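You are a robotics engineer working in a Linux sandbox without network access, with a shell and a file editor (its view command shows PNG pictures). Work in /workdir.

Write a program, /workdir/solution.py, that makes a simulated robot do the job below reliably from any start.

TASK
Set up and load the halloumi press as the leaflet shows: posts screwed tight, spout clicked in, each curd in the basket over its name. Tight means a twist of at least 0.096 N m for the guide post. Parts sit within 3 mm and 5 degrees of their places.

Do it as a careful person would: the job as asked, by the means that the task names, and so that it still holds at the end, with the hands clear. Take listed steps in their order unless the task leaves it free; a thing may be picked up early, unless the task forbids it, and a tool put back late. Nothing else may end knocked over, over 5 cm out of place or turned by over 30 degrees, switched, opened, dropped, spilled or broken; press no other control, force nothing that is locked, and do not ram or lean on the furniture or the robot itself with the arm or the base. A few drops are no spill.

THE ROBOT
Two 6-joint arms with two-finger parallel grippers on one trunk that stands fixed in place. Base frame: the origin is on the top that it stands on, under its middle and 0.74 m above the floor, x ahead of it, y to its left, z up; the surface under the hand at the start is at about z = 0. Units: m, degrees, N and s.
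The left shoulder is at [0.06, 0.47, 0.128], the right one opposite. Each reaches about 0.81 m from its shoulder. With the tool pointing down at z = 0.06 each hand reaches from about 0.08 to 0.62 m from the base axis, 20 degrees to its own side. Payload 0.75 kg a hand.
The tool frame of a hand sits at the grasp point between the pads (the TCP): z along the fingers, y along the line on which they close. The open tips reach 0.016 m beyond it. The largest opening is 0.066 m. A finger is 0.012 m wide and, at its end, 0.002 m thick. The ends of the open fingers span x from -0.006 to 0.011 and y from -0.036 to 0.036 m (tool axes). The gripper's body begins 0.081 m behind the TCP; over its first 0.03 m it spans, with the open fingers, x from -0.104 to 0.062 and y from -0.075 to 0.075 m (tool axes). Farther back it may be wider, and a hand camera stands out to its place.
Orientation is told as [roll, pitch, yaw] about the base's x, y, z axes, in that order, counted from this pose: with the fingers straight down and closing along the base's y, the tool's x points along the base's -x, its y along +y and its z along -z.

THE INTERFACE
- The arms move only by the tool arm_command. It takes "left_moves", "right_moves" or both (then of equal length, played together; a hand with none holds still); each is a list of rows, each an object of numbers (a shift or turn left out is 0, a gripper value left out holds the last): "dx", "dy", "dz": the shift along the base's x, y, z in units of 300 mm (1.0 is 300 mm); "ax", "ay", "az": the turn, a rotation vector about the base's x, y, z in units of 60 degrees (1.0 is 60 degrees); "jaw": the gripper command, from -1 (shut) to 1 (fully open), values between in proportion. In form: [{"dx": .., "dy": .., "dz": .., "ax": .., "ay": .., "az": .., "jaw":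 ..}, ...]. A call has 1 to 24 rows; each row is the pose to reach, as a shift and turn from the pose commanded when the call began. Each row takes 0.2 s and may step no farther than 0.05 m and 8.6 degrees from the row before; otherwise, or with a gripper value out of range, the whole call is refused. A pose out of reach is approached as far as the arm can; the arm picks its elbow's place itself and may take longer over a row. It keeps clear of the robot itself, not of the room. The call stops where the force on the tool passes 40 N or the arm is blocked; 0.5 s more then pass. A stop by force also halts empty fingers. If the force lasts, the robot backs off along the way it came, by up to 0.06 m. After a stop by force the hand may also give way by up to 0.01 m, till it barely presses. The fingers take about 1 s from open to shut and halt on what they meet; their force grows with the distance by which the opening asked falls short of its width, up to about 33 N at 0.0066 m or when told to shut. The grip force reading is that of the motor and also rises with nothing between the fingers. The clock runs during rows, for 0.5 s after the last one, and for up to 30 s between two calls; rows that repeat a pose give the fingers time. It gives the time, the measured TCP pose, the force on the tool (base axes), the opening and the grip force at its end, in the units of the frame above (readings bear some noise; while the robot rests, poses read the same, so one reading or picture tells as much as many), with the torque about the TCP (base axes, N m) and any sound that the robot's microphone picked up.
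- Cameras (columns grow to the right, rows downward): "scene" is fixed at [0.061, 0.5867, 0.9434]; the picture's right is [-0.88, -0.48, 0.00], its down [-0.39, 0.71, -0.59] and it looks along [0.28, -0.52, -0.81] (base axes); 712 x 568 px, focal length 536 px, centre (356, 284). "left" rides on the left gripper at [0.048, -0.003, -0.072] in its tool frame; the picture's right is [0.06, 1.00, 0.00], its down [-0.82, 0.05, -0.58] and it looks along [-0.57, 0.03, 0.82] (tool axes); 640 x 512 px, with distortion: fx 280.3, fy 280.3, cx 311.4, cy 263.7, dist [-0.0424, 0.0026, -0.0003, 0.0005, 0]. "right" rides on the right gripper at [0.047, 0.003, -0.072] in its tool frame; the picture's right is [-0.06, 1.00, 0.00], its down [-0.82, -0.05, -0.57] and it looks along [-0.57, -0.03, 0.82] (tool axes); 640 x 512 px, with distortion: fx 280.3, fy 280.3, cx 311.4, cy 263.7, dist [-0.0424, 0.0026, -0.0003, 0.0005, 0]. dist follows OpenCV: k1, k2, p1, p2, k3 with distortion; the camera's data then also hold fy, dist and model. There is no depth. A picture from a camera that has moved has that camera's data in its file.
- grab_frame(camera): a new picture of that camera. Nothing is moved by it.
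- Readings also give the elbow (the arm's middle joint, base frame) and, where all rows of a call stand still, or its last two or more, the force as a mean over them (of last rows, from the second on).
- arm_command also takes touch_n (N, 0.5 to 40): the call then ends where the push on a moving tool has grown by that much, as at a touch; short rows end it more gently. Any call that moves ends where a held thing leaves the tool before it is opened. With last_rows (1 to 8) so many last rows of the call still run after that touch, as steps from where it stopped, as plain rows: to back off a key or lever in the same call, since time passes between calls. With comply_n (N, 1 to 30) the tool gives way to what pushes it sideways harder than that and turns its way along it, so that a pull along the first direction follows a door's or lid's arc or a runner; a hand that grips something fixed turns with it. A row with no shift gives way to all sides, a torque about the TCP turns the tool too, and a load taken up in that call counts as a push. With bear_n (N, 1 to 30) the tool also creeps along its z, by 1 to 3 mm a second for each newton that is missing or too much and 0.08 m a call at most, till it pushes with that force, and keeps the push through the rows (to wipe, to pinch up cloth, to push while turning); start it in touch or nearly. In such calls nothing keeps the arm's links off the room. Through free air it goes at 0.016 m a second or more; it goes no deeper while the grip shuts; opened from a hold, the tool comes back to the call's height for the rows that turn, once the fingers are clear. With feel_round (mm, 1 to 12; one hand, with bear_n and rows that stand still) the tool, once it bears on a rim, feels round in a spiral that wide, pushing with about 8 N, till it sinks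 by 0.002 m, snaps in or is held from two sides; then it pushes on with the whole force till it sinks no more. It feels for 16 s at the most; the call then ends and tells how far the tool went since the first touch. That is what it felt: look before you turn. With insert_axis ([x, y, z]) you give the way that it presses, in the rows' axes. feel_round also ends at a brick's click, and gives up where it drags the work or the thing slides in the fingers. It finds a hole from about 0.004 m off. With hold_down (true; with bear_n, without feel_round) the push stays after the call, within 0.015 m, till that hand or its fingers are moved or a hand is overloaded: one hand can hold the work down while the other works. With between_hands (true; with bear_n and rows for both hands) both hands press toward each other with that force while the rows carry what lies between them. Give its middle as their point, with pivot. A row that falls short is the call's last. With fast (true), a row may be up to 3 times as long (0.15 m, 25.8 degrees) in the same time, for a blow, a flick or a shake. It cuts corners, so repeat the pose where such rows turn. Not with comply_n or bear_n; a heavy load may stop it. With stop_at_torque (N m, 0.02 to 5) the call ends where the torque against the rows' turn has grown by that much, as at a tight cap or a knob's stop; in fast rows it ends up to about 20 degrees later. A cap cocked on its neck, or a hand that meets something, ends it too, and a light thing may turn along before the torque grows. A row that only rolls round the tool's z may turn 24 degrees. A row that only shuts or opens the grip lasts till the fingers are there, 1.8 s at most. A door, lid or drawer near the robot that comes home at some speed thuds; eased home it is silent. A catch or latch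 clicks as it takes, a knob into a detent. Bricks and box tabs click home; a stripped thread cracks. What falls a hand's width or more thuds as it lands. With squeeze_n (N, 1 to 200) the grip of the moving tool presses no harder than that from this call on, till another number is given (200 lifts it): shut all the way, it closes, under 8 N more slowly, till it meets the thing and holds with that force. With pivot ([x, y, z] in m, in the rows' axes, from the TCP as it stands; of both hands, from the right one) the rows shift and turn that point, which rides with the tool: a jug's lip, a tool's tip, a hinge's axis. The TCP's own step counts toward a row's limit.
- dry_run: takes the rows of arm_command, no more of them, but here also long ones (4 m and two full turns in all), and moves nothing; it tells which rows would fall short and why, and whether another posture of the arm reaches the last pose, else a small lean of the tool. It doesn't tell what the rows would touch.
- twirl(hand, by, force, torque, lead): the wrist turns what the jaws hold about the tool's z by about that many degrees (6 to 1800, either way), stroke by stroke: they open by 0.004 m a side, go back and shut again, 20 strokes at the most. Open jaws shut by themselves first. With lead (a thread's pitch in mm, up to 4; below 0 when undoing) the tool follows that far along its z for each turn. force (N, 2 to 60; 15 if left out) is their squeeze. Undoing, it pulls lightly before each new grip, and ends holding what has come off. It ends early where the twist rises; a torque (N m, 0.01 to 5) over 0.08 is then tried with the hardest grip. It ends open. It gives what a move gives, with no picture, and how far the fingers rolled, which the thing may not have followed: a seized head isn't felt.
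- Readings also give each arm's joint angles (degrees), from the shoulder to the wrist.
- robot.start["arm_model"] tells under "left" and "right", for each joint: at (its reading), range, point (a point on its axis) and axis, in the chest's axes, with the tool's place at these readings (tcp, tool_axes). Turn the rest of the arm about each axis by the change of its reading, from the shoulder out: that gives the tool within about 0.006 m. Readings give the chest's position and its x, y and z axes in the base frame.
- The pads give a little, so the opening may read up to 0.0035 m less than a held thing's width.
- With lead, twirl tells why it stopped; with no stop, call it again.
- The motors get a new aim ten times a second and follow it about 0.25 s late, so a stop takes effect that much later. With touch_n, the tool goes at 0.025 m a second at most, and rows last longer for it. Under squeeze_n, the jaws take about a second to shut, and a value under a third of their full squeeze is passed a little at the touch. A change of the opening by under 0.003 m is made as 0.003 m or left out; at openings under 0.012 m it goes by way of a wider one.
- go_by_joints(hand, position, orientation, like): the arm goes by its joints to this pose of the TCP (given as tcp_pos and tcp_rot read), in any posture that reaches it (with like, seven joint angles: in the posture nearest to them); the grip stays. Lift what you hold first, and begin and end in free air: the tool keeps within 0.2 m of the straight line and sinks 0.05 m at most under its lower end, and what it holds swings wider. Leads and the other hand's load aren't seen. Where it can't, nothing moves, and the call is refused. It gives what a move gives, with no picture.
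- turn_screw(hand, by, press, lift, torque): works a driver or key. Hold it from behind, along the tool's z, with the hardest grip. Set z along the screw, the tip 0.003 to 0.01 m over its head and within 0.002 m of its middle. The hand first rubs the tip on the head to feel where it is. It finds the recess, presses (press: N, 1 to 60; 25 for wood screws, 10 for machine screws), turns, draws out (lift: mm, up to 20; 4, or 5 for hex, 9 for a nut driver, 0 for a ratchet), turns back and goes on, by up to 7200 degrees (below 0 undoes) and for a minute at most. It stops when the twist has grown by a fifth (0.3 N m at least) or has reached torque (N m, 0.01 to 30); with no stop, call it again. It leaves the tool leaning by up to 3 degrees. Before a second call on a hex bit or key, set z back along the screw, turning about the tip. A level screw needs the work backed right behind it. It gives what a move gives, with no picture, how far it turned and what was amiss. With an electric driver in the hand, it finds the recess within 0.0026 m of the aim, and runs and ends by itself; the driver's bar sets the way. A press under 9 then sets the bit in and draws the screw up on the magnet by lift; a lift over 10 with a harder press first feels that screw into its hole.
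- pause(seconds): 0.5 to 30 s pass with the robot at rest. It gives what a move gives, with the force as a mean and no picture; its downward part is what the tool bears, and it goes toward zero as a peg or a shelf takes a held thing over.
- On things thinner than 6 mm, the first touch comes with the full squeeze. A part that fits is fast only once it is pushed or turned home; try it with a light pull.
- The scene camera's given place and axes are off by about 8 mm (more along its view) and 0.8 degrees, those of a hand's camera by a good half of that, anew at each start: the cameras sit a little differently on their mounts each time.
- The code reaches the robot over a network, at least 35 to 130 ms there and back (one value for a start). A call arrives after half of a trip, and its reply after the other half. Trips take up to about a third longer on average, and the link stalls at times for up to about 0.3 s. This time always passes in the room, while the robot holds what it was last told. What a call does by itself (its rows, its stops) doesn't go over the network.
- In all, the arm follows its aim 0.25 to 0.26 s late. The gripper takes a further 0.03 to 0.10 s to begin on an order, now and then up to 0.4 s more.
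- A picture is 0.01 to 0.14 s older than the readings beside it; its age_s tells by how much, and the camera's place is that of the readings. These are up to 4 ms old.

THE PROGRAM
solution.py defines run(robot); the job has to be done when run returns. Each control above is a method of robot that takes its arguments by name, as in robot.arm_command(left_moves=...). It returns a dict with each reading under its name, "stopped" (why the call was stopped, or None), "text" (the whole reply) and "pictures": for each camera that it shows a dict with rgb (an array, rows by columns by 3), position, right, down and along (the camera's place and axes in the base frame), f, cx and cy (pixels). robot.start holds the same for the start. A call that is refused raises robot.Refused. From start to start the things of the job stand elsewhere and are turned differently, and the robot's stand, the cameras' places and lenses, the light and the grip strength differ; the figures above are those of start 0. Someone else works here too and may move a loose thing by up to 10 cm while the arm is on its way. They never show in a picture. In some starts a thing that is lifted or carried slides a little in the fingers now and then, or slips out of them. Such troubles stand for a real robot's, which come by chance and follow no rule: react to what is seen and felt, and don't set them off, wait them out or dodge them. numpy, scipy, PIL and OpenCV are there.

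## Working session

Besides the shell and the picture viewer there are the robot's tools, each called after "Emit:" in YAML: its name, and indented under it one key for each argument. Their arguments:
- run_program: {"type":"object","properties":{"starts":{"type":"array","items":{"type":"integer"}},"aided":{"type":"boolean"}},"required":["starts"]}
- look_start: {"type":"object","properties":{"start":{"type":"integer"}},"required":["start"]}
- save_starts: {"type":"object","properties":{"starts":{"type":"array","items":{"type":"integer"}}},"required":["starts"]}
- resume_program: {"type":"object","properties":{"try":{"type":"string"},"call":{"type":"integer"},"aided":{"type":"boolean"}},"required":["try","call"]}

Start 0 reads:
time: 0.0
left_tcp_pos: [0.3454, 0.0727, 0.256]
left_tcp_rot: [1.1, 0.8, -0.3]
left_wrist_force: [-0.8, 1.1, 0.0]
left_moment: [-0.02, 0.01, 0.0]
left_gripper_width: 0.0659
left_finger_force: 0.1
left_joint angles: [54.3, 33.3, 0.0, 35.4, 0.0, 112.7, 53.9]
left_elbow: [0.185, 0.296, 0.3461]
right_tcp_pos: [0.3124, -0.1643, 0.2573]
right_tcp_rot: [-0.9, 0.8, 0.4]
right_wrist_force: [0.0, 0.2, 0.5]
right_moment: [0.01, -0.02, -0.02]
right_gripper_width: 0.0659
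right_finger_force: 0.1
right_joint angles: [50.4, 8.6, 0.0, 73.5, 0.1, 99.2, 50.0]
right_elbow: [0.1261, -0.39, 0.416]
chest position: [-0.0001, 0.0, 0.1281]
chest axes: [[1.0, -0.0002, 0.0], [0.0002, 1.0, 0.0], [0.0, 0.0, 1.0]]
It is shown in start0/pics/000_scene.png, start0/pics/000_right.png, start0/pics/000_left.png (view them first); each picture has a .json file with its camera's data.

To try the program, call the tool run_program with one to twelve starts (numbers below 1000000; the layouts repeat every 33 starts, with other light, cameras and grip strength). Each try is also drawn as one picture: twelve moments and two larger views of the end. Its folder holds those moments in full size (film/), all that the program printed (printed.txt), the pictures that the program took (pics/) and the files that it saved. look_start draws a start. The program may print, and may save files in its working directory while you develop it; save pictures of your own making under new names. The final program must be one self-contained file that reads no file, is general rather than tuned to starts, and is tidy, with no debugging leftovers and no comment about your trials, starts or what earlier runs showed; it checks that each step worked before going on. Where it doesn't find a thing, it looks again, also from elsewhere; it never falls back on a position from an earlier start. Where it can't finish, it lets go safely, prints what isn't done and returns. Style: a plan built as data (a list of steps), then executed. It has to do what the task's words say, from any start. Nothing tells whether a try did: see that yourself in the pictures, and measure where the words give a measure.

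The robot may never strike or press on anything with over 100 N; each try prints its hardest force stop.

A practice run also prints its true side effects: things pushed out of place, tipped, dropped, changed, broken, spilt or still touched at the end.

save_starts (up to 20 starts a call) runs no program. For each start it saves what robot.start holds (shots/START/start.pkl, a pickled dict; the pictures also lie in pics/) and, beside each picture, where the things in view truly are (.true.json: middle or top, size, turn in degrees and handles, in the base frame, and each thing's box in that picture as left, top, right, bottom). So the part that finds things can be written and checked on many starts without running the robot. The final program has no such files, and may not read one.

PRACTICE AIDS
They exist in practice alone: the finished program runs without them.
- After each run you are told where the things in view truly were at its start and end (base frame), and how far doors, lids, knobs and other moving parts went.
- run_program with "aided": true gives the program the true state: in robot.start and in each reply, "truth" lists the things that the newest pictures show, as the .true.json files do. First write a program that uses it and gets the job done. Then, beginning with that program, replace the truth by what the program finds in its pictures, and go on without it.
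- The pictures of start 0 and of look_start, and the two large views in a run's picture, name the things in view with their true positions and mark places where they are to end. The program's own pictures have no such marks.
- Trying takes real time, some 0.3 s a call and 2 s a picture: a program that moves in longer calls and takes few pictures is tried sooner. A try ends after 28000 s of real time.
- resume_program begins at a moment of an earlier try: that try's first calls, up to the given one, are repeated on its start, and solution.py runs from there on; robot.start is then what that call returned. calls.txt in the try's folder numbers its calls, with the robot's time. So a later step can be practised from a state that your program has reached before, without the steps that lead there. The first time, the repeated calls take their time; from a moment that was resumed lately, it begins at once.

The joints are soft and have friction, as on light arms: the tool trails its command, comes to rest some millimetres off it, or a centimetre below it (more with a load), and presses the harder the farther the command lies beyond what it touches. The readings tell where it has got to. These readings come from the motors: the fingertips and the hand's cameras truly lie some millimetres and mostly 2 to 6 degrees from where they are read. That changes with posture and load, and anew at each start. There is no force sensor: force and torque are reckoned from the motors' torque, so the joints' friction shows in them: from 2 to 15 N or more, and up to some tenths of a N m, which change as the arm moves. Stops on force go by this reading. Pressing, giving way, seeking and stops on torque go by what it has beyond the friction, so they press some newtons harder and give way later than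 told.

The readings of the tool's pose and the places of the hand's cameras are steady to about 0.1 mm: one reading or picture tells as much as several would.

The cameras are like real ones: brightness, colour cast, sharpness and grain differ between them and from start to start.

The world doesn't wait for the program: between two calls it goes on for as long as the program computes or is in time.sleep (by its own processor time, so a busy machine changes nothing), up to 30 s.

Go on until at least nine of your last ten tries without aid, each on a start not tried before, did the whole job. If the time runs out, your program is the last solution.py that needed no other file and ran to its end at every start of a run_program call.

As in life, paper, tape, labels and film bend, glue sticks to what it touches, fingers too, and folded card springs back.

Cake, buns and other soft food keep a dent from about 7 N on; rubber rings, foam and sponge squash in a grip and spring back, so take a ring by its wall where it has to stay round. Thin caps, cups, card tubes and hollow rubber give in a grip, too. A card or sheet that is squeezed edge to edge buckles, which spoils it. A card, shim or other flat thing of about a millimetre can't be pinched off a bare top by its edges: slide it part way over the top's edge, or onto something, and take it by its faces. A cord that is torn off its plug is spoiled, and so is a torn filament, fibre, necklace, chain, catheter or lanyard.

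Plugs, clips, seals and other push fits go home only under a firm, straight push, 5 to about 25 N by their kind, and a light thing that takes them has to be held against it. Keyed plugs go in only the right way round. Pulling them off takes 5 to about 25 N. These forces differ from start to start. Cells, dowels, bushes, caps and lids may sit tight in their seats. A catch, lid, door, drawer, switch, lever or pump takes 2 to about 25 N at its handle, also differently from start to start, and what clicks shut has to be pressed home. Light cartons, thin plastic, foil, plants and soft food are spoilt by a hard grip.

```bash
cd /workdir; ls -laR . | head -50; cat start0/pics/*.json; nproc; free -g; python3 -V; python3 -c "import cv2, scipy, numpy; print(cv2.__version__, scipy.__version__, numpy.__version__)"; pip list 2>/dev/null
```

```text
.:
total 16
drwxr-xr-x  4 agent agent 4096 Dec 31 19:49 .
drwxr-xr-x 22 root  root  4096 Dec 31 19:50 ..
drwxr-xr-x  2 agent agent 4096 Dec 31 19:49 pics
drwxr-xr-x  3 agent agent 4096 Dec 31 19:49 start0

./pics:
total 8
drwxr-xr-x 2 agent agent 4096 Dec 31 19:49 .
drwxr-xr-x 4 agent agent 4096 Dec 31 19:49 ..

./start0:
total 12
drwxr-xr-x 3 agent agent 4096 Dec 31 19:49 .
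drwxr-xr-x 4 agent agent 4096 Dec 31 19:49 ..
drwxr-xr-x 2 agent agent 4096 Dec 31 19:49 pics

./start0/pics:
total 1484
drwxr-xr-x 2 agent agent   4096 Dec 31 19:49 .
drwxr-xr-x 3 agent agent   4096 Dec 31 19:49 ..
-rw-r--r-- 1 agent agent    276 Jan  1  1970 000_left.json
-rw-r--r-- 1 agent agent 429234 Jan  1  1970 000_left.png
-rw-r--r-- 1 agent agent    279 Jan  1  1970 000_right.json
-rw-r--r-- 1 agent agent 426190 Jan  1  1970 000_right.png
-rw-r--r-- 1 agent agent    196 Jan  1  1970 000_scene.json
-rw-r--r-- 1 agent agent 636992 Jan  1  1970 000_scene.png
{"position": [0.2986, 0.0691, 0.3288], "right": [-0.0535, 0.9984, 0.0205], "down": [0.8255, 0.0326, 0.5636], "along": [0.5619, 0.047, -0.8258], "f": 280.3, "cx": 311.4, "cy": 263.7, "fy": 280.3, "dist": [-0.0424, 0.0026, -0.0003, 0.0005, 0], "model": "radial", "age_s": 0.075}{"position": [0.2665, -0.1609, 0.3291], "right": [0.0525, 0.9985, -0.016], "down": [0.8258, -0.0344, 0.5628], "along": [0.5615, -0.0427, -0.8265], "f": 280.3, "cx": 311.4, "cy": 263.7, "fy": 280.3, "dist": [-0.0424, 0.0026, -0.0003, 0.0005, 0], "model": "radial", "age_s": 0.095}{"position": [0.061, 0.5867, 0.9434], "right": [-0.8789, -0.477, 0.0], "down": [-0.3858, 0.7109, -0.588], "along": [0.2805, -0.5168, -0.8089], "f": 535.7, "cx": 356.0, "cy": 284.0, "age_s": 0.074}2
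               total        used        free      shared  buff/cache   available
Mem:               3           0           3           0           0           3
Swap:              0           0           0
Python 3.13.15
4.12.0 1.16.1 2.3.5
```

View /workdir/start0/pics/000_scene.png

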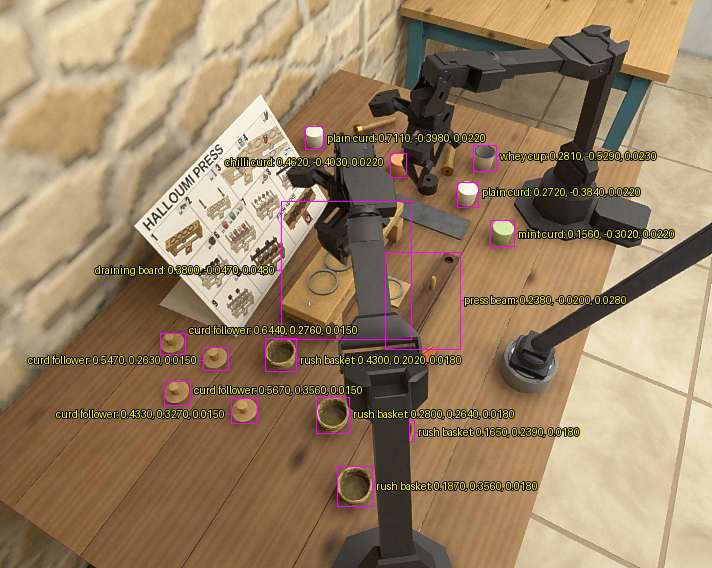

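View /workdir/start0/pics/000_right.png

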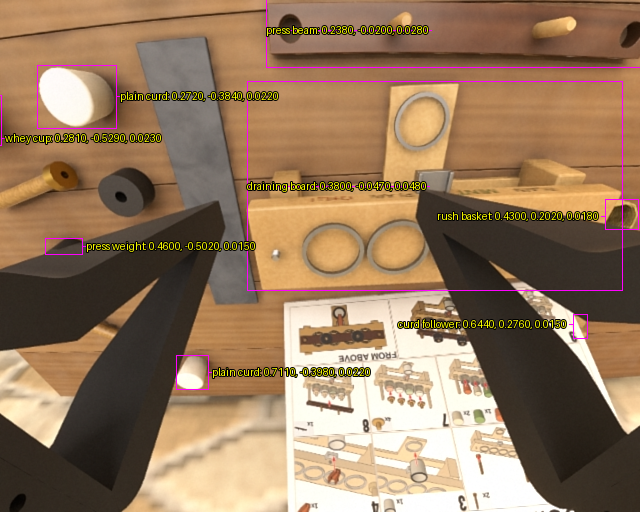

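View /workdir/start0/pics/000_left.png

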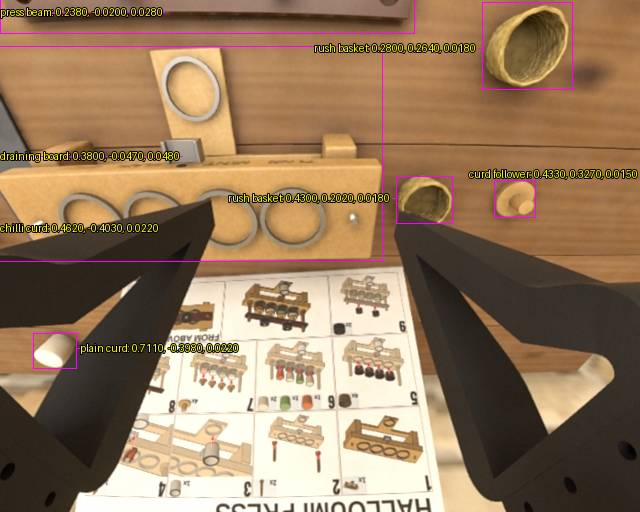

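Emit:
save_starts:
  starts: [0,1,2,3,4,5,6,7,8,9,10,11,12,13,14,15,16,17,18,19]

```text
shots/0: start.pkl, pics/000_scene.true.json, pics/000_right.true.json, pics/000_left.true.json
shots/1: start.pkl, pics/000_scene.true.json, pics/000_right.true.json, pics/000_left.true.json
shots/2: start.pkl, pics/000_scene.true.json, pics/000_right.true.json, pics/000_left.true.json
shots/3: start.pkl, pics/000_scene.true.json, pics/000_right.true.json, pics/000_left.true.json
shots/4: start.pkl, pics/000_scene.true.json, pics/000_right.true.json, pics/000_left.true.json
shots/5: start.pkl, pics/000_scene.true.json, pics/000_right.true.json, pics/000_left.true.json
shots/6: start.pkl, pics/000_scene.true.json, pics/000_right.true.json, pics/000_left.true.json
shots/7: start.pkl, pics/000_scene.true.json, pics/000_right.true.json, pics/000_left.true.json
shots/8: start.pkl, pics/000_scene.true.json, pics/000_right.true.json, pics/000_left.true.json
shots/9: start.pkl, pics/000_scene.true.json, pics/000_right.true.json, pics/000_left.true.json
shots/10: start.pkl, pics/000_scene.true.json, pics/000_right.true.json, pics/000_left.true.json
shots/11: start.pkl, pics/000_scene.true.json, pics/000_right.true.json, pics/000_left.true.json
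shots/12: start.pkl, pics/000_scene.true.json, pics/000_right.true.json, pics/000_left.true.json
shots/13: start.pkl, pics/000_scene.true.json, pics/000_right.true.json, pics/000_left.true.json
shots/14: start.pkl, pics/000_scene.true.json, pics/000_right.true.json, pics/000_left.true.json
shots/15: start.pkl, pics/000_scene.true.json, pics/000_right.true.json, pics/000_left.true.json
shots/16: start.pkl, pics/000_scene.true.json, pics/000_right.true.json, pics/000_left.true.json
shots/17: start.pkl, pics/000_scene.true.json, pics/000_right.true.json, pics/000_left.true.json
shots/18: start.pkl, pics/000_scene.true.json, pics/000_right.true.json, pics/000_left.true.json
shots/19: start.pkl, pics/000_scene.true.json, pics/000_right.true.json, pics/000_left.true.json
```

Emit:
look_start:
  start: 1

```text
time: 0.0
left_tcp_pos: [0.3251, 0.14, 0.257]
left_tcp_rot: [0.9, 0.7, -0.2]
left_wrist_force: [-0.8, 0.9, 0.8]
left_moment: [0.03, 0.01, 0.01]
left_gripper_width: 0.0659
left_finger_force: 0.1
left_joint angles: [51.2, 14.4, 0.0, 65.4, 0.0, 101.4, 51.0]
left_elbow: [0.1432, 0.367, 0.404]
right_tcp_pos: [0.2745, -0.0861, 0.283]
right_tcp_rot: [-1.0, 0.5, 0.3]
right_wrist_force: [0.1, -1.2, 0.1]
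right_moment: [-0.02, 0.0, 0.01]
right_gripper_width: 0.0659
right_finger_force: 0.0
right_joint angles: [60.8, 20.0, 0.0, 52.0, 0.0, 109.2, 60.4]
right_elbow: [0.1372, -0.3321, 0.3901]
chest position: [-0.0, -0.0001, 0.128]
chest axes: [[1.0, 0.0, 0.0], [0.0, 1.0, 0.0], [0.0, 0.0, 1.0]]
pictures: runs/002_start1/pics/000_scene.png, runs/002_start1/pics/000_right.png, runs/002_start1/pics/000_left.png
```

```bash
cd /workdir; ls -R shots/0 runs; cat shots/0/pics/000_scene.true.json; echo; python3 -c "
import pickle
d=pickle.load(open('shots/0/start.pkl','rb'))
for k,v in d.items():
    if k=='pictures':
        for c,p in v.items(): print(c,{a:(b if a!='rgb' else b.shape) for a,b in p.items()})
    else: print(k,repr(v))
"
```

```text
runs:
002_start1

runs/002_start1:
pics

runs/002_start1/pics:
000_left.json
000_left.png
000_right.json
000_right.png
000_scene.json
000_scene.png

shots/0:
pics
start.pkl

shots/0/pics:
000_left.json
000_left.png
000_left.true.json
000_right.json
000_right.png
000_right.true.json
000_scene.json
000_scene.png
000_scene.true.json
{"time_s": 0.0, "things": [{"name": "draining board", "centre": [0.38, -0.047, 0.048], "size": [0.36, 0.199, 0.096], "yaw": -90.0, "tilt": 0, "foot_top_z": [0.0, 0.096], "box": [281, 201, 411, 339]}, {"name": "whey cup", "centre": [0.281, -0.529, 0.023], "size": [0.052, 0.052, 0.046], "yaw": 87.0, "tilt": 0, "foot_top_z": [0.0, 0.046], "box": [473, 145, 496, 171]}, {"name": "rush basket", "centre": [0.28, 0.264, 0.018], "size": [0.058, 0.057, 0.036], "yaw": 64.0, "tilt": 0, "foot_top_z": [0.0, 0.036], "box": [316, 397, 349, 433]}, {"name": "plain curd", "centre": [0.272, -0.384, 0.022], "size": [0.048, 0.048, 0.044], "yaw": 71.0, "tilt": 0, "foot_top_z": [0.0, 0.044], "box": [457, 182, 478, 207]}, {"name": "curd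 follower", "centre": [0.547, 0.263, 0.015], "size": [0.047, 0.047, 0.03], "yaw": 32.0, "tilt": 0, "foot_top_z": [0.0, 0.03], "box": [203, 347, 228, 370]}, {"name": "rush basket", "centre": [0.165, 0.239, 0.018], "size": [0.058, 0.057, 0.036], "yaw": 116.0, "tilt": 0, "foot_top_z": [0.0, 0.036], "box": [409, 420, 414, 441]}, {"name": "mint curd", "centre": [0.156, -0.302, 0.022], "size": [0.048, 0.048, 0.044], "yaw": -140.0, "tilt": 0, "foot_top_z": [0.0, 0.044], "box": [490, 220, 514, 246]}, {"name": "curd follower", "centre": [0.433, 0.327, 0.015], "size": [0.047, 0.047, 0.03], "yaw": -145.0, "tilt": 0, "foot_top_z": [0.0, 0.03], "box": [231, 398, 257, 423]}, {"name": "rush basket", "centre": [0.187, 0.356, 0.018], "size": [0.058, 0.057, 0.036], "yaw": -160.0, "tilt": 0, "foot_top_z": [0.0, 0.036], "box": [337, 466, 372, 506]}, {"name": "plain curd", "centre": [0.711, -0.398, 0.022], "size": [0.048, 0.048, 0.044], "yaw": -105.0, "tilt": 0, "foot_top_z": [0.0, 0.044], "box": [305, 126, 323, 149]}, {"name": "curd follower", "centre": [0.644, 0.276, 0.015], "size": [0.047, 0.047, 0.03], "yaw": -104.0, "tilt": 0, "foot_top_z": [0.0, 0.03], "box": [160, 333, 185, 354]}, {"name": "rush basket", "centre": [0.43, 0.202, 0.018], "size": [0.058, 0.057, 0.036], "yaw": 147.0, "tilt": 0, "foot_top_z": [0.0, 0.036], "box": [265, 338, 296, 371]}, {"name": "chilli curd", "centre": [0.462, -0.403, 0.022], "size": [0.048, 0.048, 0.044], "yaw": -178.0, "tilt": 0, "foot_top_z": [0.0, 0.044], "box": [390, 153, 406, 177]}, {"name": "curd follower", "centre": [0.567, 0.356, 0.015], "size": [0.047, 0.047, 0.03], "yaw": -12.0, "tilt": 0, "foot_top_z": [0.0, 0.03], "box": [164, 381, 190, 405]}, {"name": "press beam", "centre": [0.238, -0.02, 0.028], "size": [0.352, 0.036, 0.055], "yaw": -92.0,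 "tilt": 0, "foot_top_z": [0.0, 0.055], "box": [385, 252, 460, 349]}, {"name": "press weight", "centre": [0.46, -0.502, 0.015], "size": [0.05, 0.05, 0.03], "yaw": 145.0, "tilt": 0, "foot_top_z": [0.0, 0.03]}]}
stopped None
text 'time: 0.0\nleft_tcp_pos: [0.3454, 0.0727, 0.256]\nleft_tcp_rot: [1.1, 0.8, -0.3]\nleft_wrist_force: [-0.8, 1.1, 0.0]\nleft_moment: [-0.02, 0.01, 0.0]\nleft_gripper_width: 0.0659\nleft_finger_force: 0.1\nleft_joint angles: [54.3, 33.3, 0.0, 35.4, 0.0, 112.7, 53.9]\nleft_elbow: [0.185, 0.296, 0.3461]\nright_tcp_pos: [0.3124, -0.1643, 0.2573]\nright_tcp_rot: [-0.9, 0.8, 0.4]\nright_wrist_force: [0.0, 0.2, 0.5]\nright_moment: [0.01, -0.02, -0.02]\nright_gripper_width: 0.0659\nright_finger_force: 0.1\nright_joint angles: [50.4, 8.6, 0.0, 73.5, 0.1, 99.2, 50.0]\nright_elbow: [0.1261, -0.39, 0.416]\nchest position: [-0.0001, 0.0, 0.1281]\nchest axes: [[1.0, -0.0002, 0.0], [0.0002, 1.0, 0.0], [0.0, 0.0, 1.0]]'
time 0.0
left_tcp_pos [0.3454, 0.0727, 0.256]
left_tcp_rot [1.1, 0.8, -0.3]
left_wrist_force [-0.8, 1.1, 0.0]
left_moment [-0.02, 0.01, 0.0]
left_gripper_width 0.0659
left_finger_force 0.1
left_joint angles [54.3, 33.3, 0.0, 35.4, 0.0, 112.7, 53.9]
left_elbow [0.185, 0.296, 0.3461]
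right_tcp_pos [0.3124, -0.1643, 0.2573]
right_tcp_rot [-0.9, 0.8, 0.4]
right_wrist_force [0.0, 0.2, 0.5]
right_moment [0.01, -0.02, -0.02]
right_gripper_width 0.0659
right_finger_force 0.1
right_joint angles [50.4, 8.6, 0.0, 73.5, 0.1, 99.2, 50.0]
right_elbow [0.1261, -0.39, 0.416]
chest position [-0.0001, 0.0, 0.1281]
chest axes [[1.0, -0.0002, 0.0], [0.0002, 1.0, 0.0], [0.0, 0.0, 1.0]]
scene {'position': array([0.061 , 0.5867, 0.9434]), 'right': array([-0.8789, -0.477 ,  0.    ]), 'down': array([-0.3858,  0.7109, -0.588 ]), 'along': array([ 0.2805, -0.5168, -0.8089]), 'f': 535.7, 'cx': 356.0, 'cy': 284.0, 'age_s': 0.074, 'rgb': (568, 712, 3)}
right {'position': array([ 0.2665, -0.1609,  0.3291]), 'right': array([ 0.0525,  0.9985, -0.016 ]), 'down': array([ 0.8258, -0.0344,  0.5628]), 'along': array([ 0.5615, -0.0427, -0.8265]), 'f': 280.3, 'cx': 311.4, 'cy': 263.7, 'fy': 280.3, 'dist': array([-0.0424,  0.0026, -0.0003,  0.0005,  0.    ]), 'model': 'radial', 'age_s': 0.095, 'rgb': (512, 640, 3)}
left {'position': array([0.2986, 0.0691, 0.3288]), 'right': array([-0.0535,  0.9984,  0.0205]), 'down': array([0.8255, 0.0326, 0.5636]), 'along': array([ 0.5619,  0.047 , -0.8258]), 'f': 280.3, 'cx': 311.4, 'cy': 263.7, 'fy': 280.3, 'dist': array([-0.0424,  0.0026, -0.0003,  0.0005,  0.    ]), 'model': 'radial', 'age_s': 0.075, 'rgb': (512, 640, 3)}
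arm_model {'left': {'at': [54.3, 33.26, 0.0, 35.36, 0.04, 112.72, 53.93], 'range': [[-175.0, 175.0], [-104.0, 70.0], [0.0, 0.0], [2.0, 178.0], [-175.0, 175.0], [-105.0, 126.0], [-175.0, 175.0]], 'point': [[0.06, 0.47, -0.048], [0.06, 0.47, 0.0], [0.06, 0.47, 0.0], [0.1851, 0.296, 0.2182], [0.2938, 0.1447, 0.2911], [0.3481, 0.0691, 0.3276], [0.3466, 0.071, 0.2229]], 'axis': [[0.0, 0.0, -1.0], [0.8121, 0.5836, 0.0], [0.0, 0.0, 0.0], [0.8121, 0.5836, 0.0], [-0.5434, 0.7562, -0.3645], [0.8122, 0.5834, -0.0006], [0.0141, -0.0186, 0.9997]], 'slides': [False, False, False, False, False, False, False], 'tcp': [0.3453, 0.0728, 0.1279], 'tool_axes': [[-0.9999, 0.0057, 0.0134], [0.006, 0.9998, 0.0185], [-0.0133, 0.0186, -0.9997]]}, 'right': {'at': [50.42, 8.61, 0.0, 73.46, 0.08, 99.18, 49.97], 'range': [[-175.0, 175.0], [-104.0, 70.0], [0.0, 0.0], [2.0, 178.0], [-175.0, 175.0], [-105.0, 126.0], [-175.0, 175.0]], 'point': [[0.06, -0.47, -0.048], [0.06, -0.47, 0.0], [0.06, -0.47, 0.0], [0.1261, -0.39, 0.2877], [0.2524, -0.2373, 0.3153], [0.3155, -0.161, 0.3291], [0.3139, -0.1627, 0.2244]], 'axis': [[0.0, 0.0, 1.0], [-0.7707, 0.6371, 0.0], [0.0, 0.0, 0.0], [-0.7707, 0.6371, 0.0], [0.6311, 0.7634, 0.1379], [-0.7709, 0.637, 0.0014], [-0.015, -0.0159, -0.9998]], 'slides': [False, False, False, False, False, False, False], 'tcp': [0.3125, -0.1642, 0.1294], 'tool_axes': [[-0.9999, -0.0071, 0.0144], [-0.0073, 0.9998, -0.0158], [-0.0142, -0.0159, -0.9998]]}}
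```

View /workdir/runs/002_start1/pics/000_scene.png

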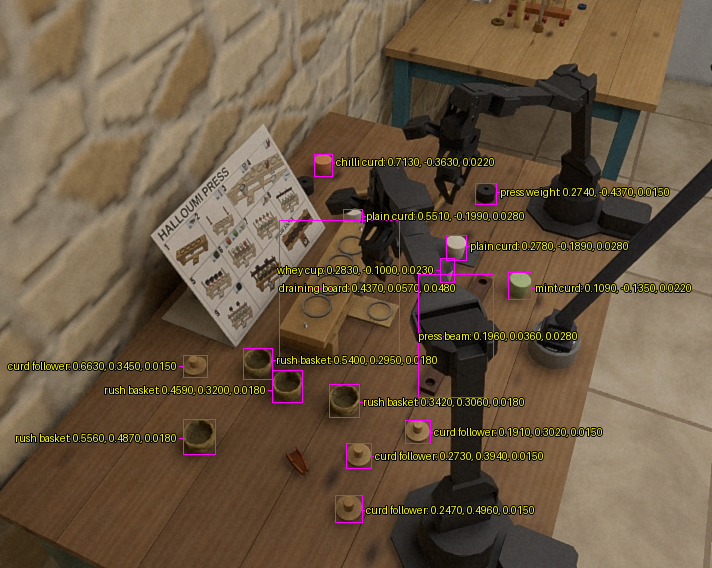

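```bash
cd /workdir; python3 -c "
import json,glob
for s in range(20):
    T={}
    for c in ['scene','left','right']:
        for t in json.load(open(f'shots/{s}/pics/000_{c}.true.json'))['things']:
            T[(t['name'],tuple(t['centre']))]=t
    print('---',s,len(T))
    if s<6:
      for k,t in sorted(T.items()):
        print({a:b for a,b in t.items() if a!='box'})
"
```

```text
--- 0 16
{'name': 'chilli curd', 'centre': [0.462, -0.403, 0.022], 'size': [0.048, 0.048, 0.044], 'yaw': -178.0, 'tilt': 0, 'foot_top_z': [0.0, 0.044]}
{'name': 'curd follower', 'centre': [0.433, 0.327, 0.015], 'size': [0.047, 0.047, 0.03], 'yaw': -145.0, 'tilt': 0, 'foot_top_z': [0.0, 0.03]}
{'name': 'curd follower', 'centre': [0.547, 0.263, 0.015], 'size': [0.047, 0.047, 0.03], 'yaw': 32.0, 'tilt': 0, 'foot_top_z': [0.0, 0.03]}
{'name': 'curd follower', 'centre': [0.567, 0.356, 0.015], 'size': [0.047, 0.047, 0.03], 'yaw': -12.0, 'tilt': 0, 'foot_top_z': [0.0, 0.03]}
{'name': 'curd follower', 'centre': [0.644, 0.276, 0.015], 'size': [0.047, 0.047, 0.03], 'yaw': -104.0, 'tilt': 0, 'foot_top_z': [0.0, 0.03]}
{'name': 'draining board', 'centre': [0.38, -0.047, 0.048], 'size': [0.36, 0.199, 0.096], 'yaw': -90.0, 'tilt': 0, 'foot_top_z': [0.0, 0.096]}
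{'name': 'mint curd', 'centre': [0.156, -0.302, 0.022], 'size': [0.048, 0.048, 0.044], 'yaw': -140.0, 'tilt': 0, 'foot_top_z': [0.0, 0.044]}
{'name': 'plain curd', 'centre': [0.272, -0.384, 0.022], 'size': [0.048, 0.048, 0.044], 'yaw': 71.0, 'tilt': 0, 'foot_top_z': [0.0, 0.044]}
{'name': 'plain curd', 'centre': [0.711, -0.398, 0.022], 'size': [0.048, 0.048, 0.044], 'yaw': -105.0, 'tilt': 0, 'foot_top_z': [0.0, 0.044]}
{'name': 'press beam', 'centre': [0.238, -0.02, 0.028], 'size': [0.352, 0.036, 0.055], 'yaw': -92.0, 'tilt': 0, 'foot_top_z': [0.0, 0.055]}
{'name': 'press weight', 'centre': [0.46, -0.502, 0.015], 'size': [0.05, 0.05, 0.03], 'yaw': 145.0, 'tilt': 0, 'foot_top_z': [0.0, 0.03]}
{'name': 'rush basket', 'centre': [0.165, 0.239, 0.018], 'size': [0.058, 0.057, 0.036], 'yaw': 116.0, 'tilt': 0, 'foot_top_z': [0.0, 0.036]}
{'name': 'rush basket', 'centre': [0.187, 0.356, 0.018], 'size': [0.058, 0.057, 0.036], 'yaw': -160.0, 'tilt': 0, 'foot_top_z': [0.0, 0.036]}
{'name': 'rush basket', 'centre': [0.28, 0.264, 0.018], 'size': [0.058, 0.057, 0.036], 'yaw': 64.0, 'tilt': 0, 'foot_top_z': [0.0, 0.036]}
{'name': 'rush basket', 'centre': [0.43, 0.202, 0.018], 'size': [0.058, 0.057, 0.036], 'yaw': 147.0, 'tilt': 0, 'foot_top_z': [0.0, 0.036]}
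{'name': 'whey cup', 'centre': [0.281, -0.529, 0.023], 'size': [0.052, 0.052, 0.046], 'yaw': 87.0, 'tilt': 0, 'foot_top_z': [0.0, 0.046]}
--- 1 16
{'name': 'chilli curd', 'centre': [0.713, -0.363, 0.022], 'size': [0.048, 0.048, 0.044], 'yaw': -91.0, 'tilt': 0, 'foot_top_z': [0.0, 0.044]}
{'name': 'curd follower', 'centre': [0.191, 0.302, 0.015], 'size': [0.047, 0.047, 0.03], 'yaw': 118.0, 'tilt': 0, 'foot_top_z': [0.0, 0.03]}
{'name': 'curd follower', 'centre': [0.247, 0.496, 0.015], 'size': [0.047, 0.047, 0.03], 'yaw': 71.0, 'tilt': 0, 'foot_top_z': [0.0, 0.03]}
{'name': 'curd follower', 'centre': [0.273, 0.394, 0.015], 'size': [0.047, 0.047, 0.03], 'yaw': 154.0, 'tilt': 0, 'foot_top_z': [0.0, 0.03]}
{'name': 'curd follower', 'centre': [0.663, 0.345, 0.015], 'size': [0.047, 0.047, 0.03], 'yaw': 114.0, 'tilt': 0, 'foot_top_z': [0.0, 0.03]}
{'name': 'draining board', 'centre': [0.437, 0.057, 0.048], 'size': [0.36, 0.199, 0.096], 'yaw': -87.0, 'tilt': 0, 'foot_top_z': [0.0, 0.096]}
{'name': 'mint curd', 'centre': [0.109, -0.135, 0.022], 'size': [0.048, 0.048, 0.044], 'yaw': -20.0, 'tilt': 0, 'foot_top_z': [0.0, 0.044]}
{'name': 'plain curd', 'centre': [0.278, -0.189, 0.028], 'size': [0.048, 0.048, 0.044], 'yaw': 23.0, 'tilt': 0, 'foot_top_z': [0.006, 0.05]}
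{'name': 'plain curd', 'centre': [0.551, -0.199, 0.028], 'size': [0.048, 0.048, 0.044], 'yaw': -87.0, 'tilt': 0, 'foot_top_z': [0.006, 0.05]}
{'name': 'press beam', 'centre': [0.196, 0.036, 0.028], 'size': [0.352, 0.036, 0.055], 'yaw': -93.0, 'tilt': 0, 'foot_top_z': [0.0, 0.055]}
{'name': 'press weight', 'centre': [0.274, -0.437, 0.015], 'size': [0.05, 0.05, 0.03], 'yaw': 158.0, 'tilt': 0, 'foot_top_z': [0.0, 0.03]}
{'name': 'rush basket', 'centre': [0.342, 0.306, 0.018], 'size': [0.058, 0.057, 0.036], 'yaw': -139.0, 'tilt': 0, 'foot_top_z': [0.0, 0.036]}
{'name': 'rush basket', 'centre': [0.459, 0.32, 0.018], 'size': [0.058, 0.057, 0.036], 'yaw': 70.0, 'tilt': 0, 'foot_top_z': [0.0, 0.036]}
{'name': 'rush basket', 'centre': [0.54, 0.295, 0.018], 'size': [0.058, 0.057, 0.036], 'yaw': -90.0, 'tilt': 0, 'foot_top_z': [0.0, 0.036]}
{'name': 'rush basket', 'centre': [0.556, 0.487, 0.018], 'size': [0.058, 0.057, 0.036], 'yaw': 112.0, 'tilt': 0, 'foot_top_z': [0.0, 0.036]}
{'name': 'whey cup', 'centre': [0.283, -0.1, 0.023], 'size': [0.052, 0.052, 0.046], 'yaw': -99.0, 'tilt': 0, 'foot_top_z': [0.0, 0.046]}
--- 2 16
{'name': 'chilli curd', 'centre': [0.308, -0.293, 0.025], 'size': [0.048, 0.048, 0.044], 'yaw': -120.0, 'tilt': 13, 'foot_top_z': [-0.003, 0.054]}
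{'name': 'curd follower', 'centre': [0.063, 0.262, 0.015], 'size': [0.047, 0.047, 0.03], 'yaw': -50.0, 'tilt': 0, 'foot_top_z': [0.0, 0.03]}
{'name': 'curd follower', 'centre': [0.325, 0.335, 0.015], 'size': [0.047, 0.047, 0.03], 'yaw': -8.0, 'tilt': 0, 'foot_top_z': [0.0, 0.03]}
{'name': 'curd follower', 'centre': [0.533, 0.438, 0.015], 'size': [0.047, 0.047, 0.03], 'yaw': -85.0, 'tilt': 0, 'foot_top_z': [0.0, 0.03]}
{'name': 'curd follower', 'centre': [0.64, 0.267, 0.015], 'size': [0.047, 0.047, 0.03], 'yaw': -33.0, 'tilt': 0, 'foot_top_z': [0.0, 0.03]}
{'name': 'draining board', 'centre': [0.412, 0.011, 0.048], 'size': [0.36, 0.199, 0.096], 'yaw': -85.0, 'tilt': 0, 'foot_top_z': [0.0, 0.096]}
{'name': 'mint curd', 'centre': [0.379, -0.5, 0.022], 'size': [0.048, 0.048, 0.044], 'yaw': -74.0, 'tilt': 0, 'foot_top_z': [0.0, 0.044]}
{'name': 'plain curd', 'centre': [0.479, -0.259, 0.028], 'size': [0.048, 0.048, 0.044], 'yaw': 42.0, 'tilt': 0, 'foot_top_z': [0.006, 0.05]}
{'name': 'plain curd', 'centre': [0.623, -0.315, 0.022], 'size': [0.048, 0.048, 0.044], 'yaw': -39.0, 'tilt': 0, 'foot_top_z': [0.0, 0.044]}
{'name': 'press beam', 'centre': [0.225, -0.004, 0.028], 'size': [0.352, 0.036, 0.055], 'yaw': -89.0, 'tilt': 0, 'foot_top_z': [0.0, 0.055]}
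{'name': 'press weight', 'centre': [0.5, -0.405, 0.015], 'size': [0.05, 0.05, 0.03], 'yaw': 101.0, 'tilt': 0, 'foot_top_z': [0.0, 0.03]}
{'name': 'rush basket', 'centre': [0.214, 0.263, 0.018], 'size': [0.058, 0.057, 0.036], 'yaw': -60.0, 'tilt': 0, 'foot_top_z': [0.0, 0.036]}
{'name': 'rush basket', 'centre': [0.284, 0.418, 0.018], 'size': [0.058, 0.057, 0.036], 'yaw': -57.0, 'tilt': 0, 'foot_top_z': [0.0, 0.036]}
{'name': 'rush basket', 'centre': [0.418, 0.259, 0.018], 'size': [0.058, 0.057, 0.036], 'yaw': -3.0, 'tilt': 0, 'foot_top_z': [0.0, 0.036]}
{'name': 'rush basket', 'centre': [0.737, 0.246, 0.018], 'size': [0.058, 0.057, 0.036], 'yaw': -34.0, 'tilt': 0, 'foot_top_z': [0.0, 0.036]}
{'name': 'whey cup', 'centre': [0.096, 0.039, 0.023], 'size': [0.052, 0.052, 0.046], 'yaw': -111.0, 'tilt': 0, 'foot_top_z': [0.0, 0.046]}
--- 3 16
{'name': 'chilli curd', 'centre': [0.403, -0.427, 0.022], 'size': [0.048, 0.048, 0.044], 'yaw': -103.0, 'tilt': 0, 'foot_top_z': [0.0, 0.044]}
{'name': 'curd follower', 'centre': [0.32, 0.307, 0.015], 'size': [0.047, 0.047, 0.03], 'yaw': -59.0, 'tilt': 0, 'foot_top_z': [0.0, 0.03]}
{'name': 'curd follower', 'centre': [0.428, 0.289, 0.015], 'size': [0.047, 0.047, 0.03], 'yaw': -112.0, 'tilt': 0, 'foot_top_z': [0.0, 0.03]}
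{'name': 'curd follower', 'centre': [0.432, 0.159, 0.015], 'size': [0.047, 0.047, 0.03], 'yaw': -76.0, 'tilt': 0, 'foot_top_z': [0.0, 0.03]}
{'name': 'curd follower', 'centre': [0.531, 0.339, 0.015], 'size': [0.047, 0.047, 0.03], 'yaw': -159.0, 'tilt': 0, 'foot_top_z': [0.0, 0.03]}
{'name': 'draining board', 'centre': [0.428, -0.093, 0.048], 'size': [0.36, 0.199, 0.096], 'yaw': -91.0, 'tilt': 0, 'foot_top_z': [0.0, 0.096]}
{'name': 'mint curd', 'centre': [0.421, -0.589, 0.022], 'size': [0.048, 0.048, 0.044], 'yaw': 5.0, 'tilt': 0, 'foot_top_z': [0.0, 0.044]}
{'name': 'plain curd', 'centre': [0.539, -0.564, 0.022], 'size': [0.048, 0.048, 0.044], 'yaw': -144.0, 'tilt': 0, 'foot_top_z': [0.0, 0.044]}
{'name': 'press beam', 'centre': [0.142, -0.011, 0.028], 'size': [0.352, 0.036, 0.055], 'yaw': 92.0, 'tilt': 0, 'foot_top_z': [0.0, 0.055]}
{'name': 'press weight', 'centre': [0.225, -0.423, 0.015], 'size': [0.05, 0.05, 0.03], 'yaw': 74.0, 'tilt': 0, 'foot_top_z': [0.0, 0.03]}
{'name': 'press weight', 'centre': [0.379, -0.519, 0.015], 'size': [0.05, 0.05, 0.03], 'yaw': 9.0, 'tilt': 0, 'foot_top_z': [0.0, 0.03]}
{'name': 'rush basket', 'centre': [0.225, 0.245, 0.018], 'size': [0.058, 0.057, 0.036], 'yaw': 82.0, 'tilt': 0, 'foot_top_z': [0.0, 0.036]}
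{'name': 'rush basket', 'centre': [0.341, 0.203, 0.018], 'size': [0.058, 0.057, 0.036], 'yaw': 14.0, 'tilt': 0, 'foot_top_z': [0.0, 0.036]}
{'name': 'rush basket', 'centre': [0.547, 0.189, 0.018], 'size': [0.058, 0.057, 0.036], 'yaw': 53.0, 'tilt': 0, 'foot_top_z': [0.0, 0.036]}
{'name': 'rush basket', 'centre': [0.676, 0.175, 0.018], 'size': [0.058, 0.057, 0.036], 'yaw': -175.0, 'tilt': 0, 'foot_top_z': [0.0, 0.036]}
{'name': 'whey cup', 'centre': [0.241, -0.146, 0.023], 'size': [0.052, 0.052, 0.046], 'yaw': -80.0, 'tilt': 0, 'foot_top_z': [0.0, 0.046]}
--- 4 16
{'name': 'curd follower', 'centre': [0.089, 0.226, 0.015], 'size': [0.047, 0.047, 0.03], 'yaw': 18.0, 'tilt': 0, 'foot_top_z': [0.0, 0.03]}
{'name': 'curd follower', 'centre': [0.23, 0.454, 0.015], 'size': [0.047, 0.047, 0.03], 'yaw': -61.0, 'tilt': 0, 'foot_top_z': [0.0, 0.03]}
{'name': 'curd follower', 'centre': [0.324, 0.448, 0.015], 'size': [0.047, 0.047, 0.03], 'yaw': -180.0, 'tilt': 0, 'foot_top_z': [0.0, 0.03]}
{'name': 'curd follower', 'centre': [0.524, 0.332, 0.015], 'size': [0.047, 0.047, 0.03], 'yaw': 146.0, 'tilt': 0, 'foot_top_z': [0.0, 0.03]}
{'name': 'draining board', 'centre': [0.447, 0.06, 0.048], 'size': [0.36, 0.199, 0.096], 'yaw': -95.0, 'tilt': 0, 'foot_top_z': [0.0, 0.096]}
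{'name': 'mint curd', 'centre': [0.106, -0.077, 0.022], 'size': [0.048, 0.048, 0.044], 'yaw': -7.0, 'tilt': 0, 'foot_top_z': [0.0, 0.044]}
{'name': 'plain curd', 'centre': [0.284, -0.369, 0.022], 'size': [0.048, 0.048, 0.044], 'yaw': -105.0, 'tilt': 0, 'foot_top_z': [0.0, 0.044]}
{'name': 'plain curd', 'centre': [0.449, -0.233, 0.026], 'size': [0.048, 0.048, 0.044], 'yaw': 37.0, 'tilt': 17, 'foot_top_z': [-0.005, 0.057]}
{'name': 'press beam', 'centre': [0.215, 0.048, 0.028], 'size': [0.352, 0.036, 0.055], 'yaw': -92.0, 'tilt': 0, 'foot_top_z': [0.0, 0.055]}
{'name': 'press weight', 'centre': [0.397, -0.432, 0.015], 'size': [0.05, 0.05, 0.03], 'yaw': 64.0, 'tilt': 0, 'foot_top_z': [0.0, 0.03]}
{'name': 'press weight', 'centre': [0.674, -0.366, 0.015], 'size': [0.05, 0.05, 0.03], 'yaw': 101.0, 'tilt': 0, 'foot_top_z': [0.0, 0.03]}
{'name': 'rush basket', 'centre': [0.109, 0.142, 0.018], 'size': [0.058, 0.057, 0.036], 'yaw': -1.0, 'tilt': 0, 'foot_top_z': [0.0, 0.036]}
{'name': 'rush basket', 'centre': [0.353, 0.369, 0.018], 'size': [0.058, 0.057, 0.036], 'yaw': -127.0, 'tilt': 0, 'foot_top_z': [0.0, 0.036]}
{'name': 'rush basket', 'centre': [0.639, 0.327, 0.018], 'size': [0.058, 0.057, 0.036], 'yaw': -114.0, 'tilt': 0, 'foot_top_z': [0.0, 0.036]}
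{'name': 'rush basket', 'centre': [0.673, 0.468, 0.018], 'size': [0.058, 0.057, 0.036], 'yaw': -138.0, 'tilt': 0, 'foot_top_z': [0.0, 0.036]}
{'name': 'whey cup', 'centre': [0.287, -0.054, 0.023], 'size': [0.052, 0.052, 0.046], 'yaw': -95.0, 'tilt': 0, 'foot_top_z': [0.0, 0.046]}
--- 5 16
{'name': 'chilli curd', 'centre': [0.345, -0.353, 0.022], 'size': [0.048, 0.048, 0.044], 'yaw': 47.0, 'tilt': 0, 'foot_top_z': [0.0, 0.044]}
{'name': 'curd follower', 'centre': [0.079, 0.103, 0.015], 'size': [0.047, 0.047, 0.03], 'yaw': -148.0, 'tilt': 0, 'foot_top_z': [0.0, 0.03]}
{'name': 'curd follower', 'centre': [0.237, 0.236, 0.015], 'size': [0.047, 0.047, 0.03], 'yaw': 161.0, 'tilt': 0, 'foot_top_z': [0.0, 0.03]}
{'name': 'curd follower', 'centre': [0.248, 0.075, 0.015], 'size': [0.047, 0.047, 0.03], 'yaw': -94.0, 'tilt': 0, 'foot_top_z': [0.0, 0.03]}
{'name': 'curd follower', 'centre': [0.631, 0.31, 0.015], 'size': [0.047, 0.047, 0.03], 'yaw': 70.0, 'tilt': 0, 'foot_top_z': [0.0, 0.03]}
{'name': 'draining board', 'centre': [0.402, 0.007, 0.048], 'size': [0.36, 0.199, 0.096], 'yaw': -94.0, 'tilt': 0, 'foot_top_z': [0.0, 0.096]}
{'name': 'mint curd', 'centre': [0.083, -0.139, 0.022], 'size': [0.048, 0.048, 0.044], 'yaw': -101.0, 'tilt': 0, 'foot_top_z': [0.0, 0.044]}
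{'name': 'plain curd', 'centre': [0.251, -0.311, 0.022], 'size': [0.048, 0.048, 0.044], 'yaw': -151.0, 'tilt': 0, 'foot_top_z': [0.0, 0.044]}
{'name': 'plain curd', 'centre': [0.586, -0.39, 0.022], 'size': [0.048, 0.048, 0.044], 'yaw': 21.0, 'tilt': 0, 'foot_top_z': [0.0, 0.044]}
{'name': 'press beam', 'centre': [0.17, 0.0, 0.028], 'size': [0.352, 0.036, 0.055], 'yaw': -90.0, 'tilt': 0, 'foot_top_z': [0.0, 0.055]}
{'name': 'press weight', 'centre': [0.253, -0.404, 0.015], 'size': [0.05, 0.05, 0.03], 'yaw': -173.0, 'tilt': 0, 'foot_top_z': [0.0, 0.03]}
{'name': 'rush basket', 'centre': [0.244, 0.339, 0.018], 'size': [0.058, 0.057, 0.036], 'yaw': 30.0, 'tilt': 0, 'foot_top_z': [0.0, 0.036]}
{'name': 'rush basket', 'centre': [0.323, 0.451, 0.018], 'size': [0.058, 0.057, 0.036], 'yaw': 163.0, 'tilt': 0, 'foot_top_z': [0.0, 0.036]}
{'name': 'rush basket', 'centre': [0.347, 0.252, 0.018], 'size': [0.058, 0.057, 0.036], 'yaw': -163.0, 'tilt': 0, 'foot_top_z': [0.0, 0.036]}
{'name': 'rush basket', 'centre': [0.438, 0.332, 0.018], 'size': [0.058, 0.057, 0.036], 'yaw': 33.0, 'tilt': 0, 'foot_top_z': [0.0, 0.036]}
{'name': 'whey cup', 'centre': [0.248, -0.1, 0.023], 'size': [0.052, 0.052, 0.046], 'yaw': -86.0, 'tilt': 0, 'foot_top_z': [0.0, 0.046]}
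--- 6 16
--- 7 16
--- 8 16
--- 9 16
--- 10 16
--- 11 16
--- 12 16
--- 13 16
--- 14 16
--- 15 16
--- 16 16
--- 17 16
--- 18 16
--- 19 16
```

Emit:
save_starts:
  starts: [20,21,22,23,24,25,26,27,28,29,30,31,32]

```text
shots/20: start.pkl, pics/000_scene.true.json, pics/000_right.true.json, pics/000_left.true.json
shots/21: start.pkl, pics/000_scene.true.json, pics/000_right.true.json, pics/000_left.true.json
shots/22: start.pkl, pics/000_scene.true.json, pics/000_right.true.json, pics/000_left.true.json
shots/23: start.pkl, pics/000_scene.true.json, pics/000_right.true.json, pics/000_left.true.json
shots/24: start.pkl, pics/000_scene.true.json, pics/000_right.true.json, pics/000_left.true.json
shots/25: start.pkl, pics/000_scene.true.json, pics/000_right.true.json, pics/000_left.true.json
shots/26: start.pkl, pics/000_scene.true.json, pics/000_right.true.json, pics/000_left.true.json
shots/27: start.pkl, pics/000_scene.true.json, pics/000_right.true.json, pics/000_left.true.json
shots/28: start.pkl, pics/000_scene.true.json, pics/000_right.true.json, pics/000_left.true.json
shots/29: start.pkl, pics/000_scene.true.json, pics/000_right.true.json, pics/000_left.true.json
shots/30: start.pkl, pics/000_scene.true.json, pics/000_right.true.json, pics/000_left.true.json
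shots/31: start.pkl, pics/000_scene.true.json, pics/000_right.true.json, pics/000_left.true.json
shots/32: start.pkl, pics/000_scene.true.json, pics/000_right.true.json, pics/000_left.true.json
```

```bash
cd /workdir; mkdir -p v; python3 -c "
import cv2, numpy as np
for k in range(3):
    ims=[cv2.imread(f'shots/{s}/pics/000_scene.png') for s in range(k*6,k*6+6)]
    m=np.vstack([np.hstack(ims[:3]),np.hstack(ims[3:])])
    cv2.imwrite(f'v/scenes{k}.png',m)
im=cv2.imread('shots/0/pics/000_left.png')
c=cv2.rotate(im[260:512,70:460],cv2.ROTATE_180)
cv2.imwrite('v/leaf.png',cv2.resize(c,None,fx=3.5,fy=3.5,interpolation=cv2.INTER_CUBIC))
"
```

```text
(no output)
```

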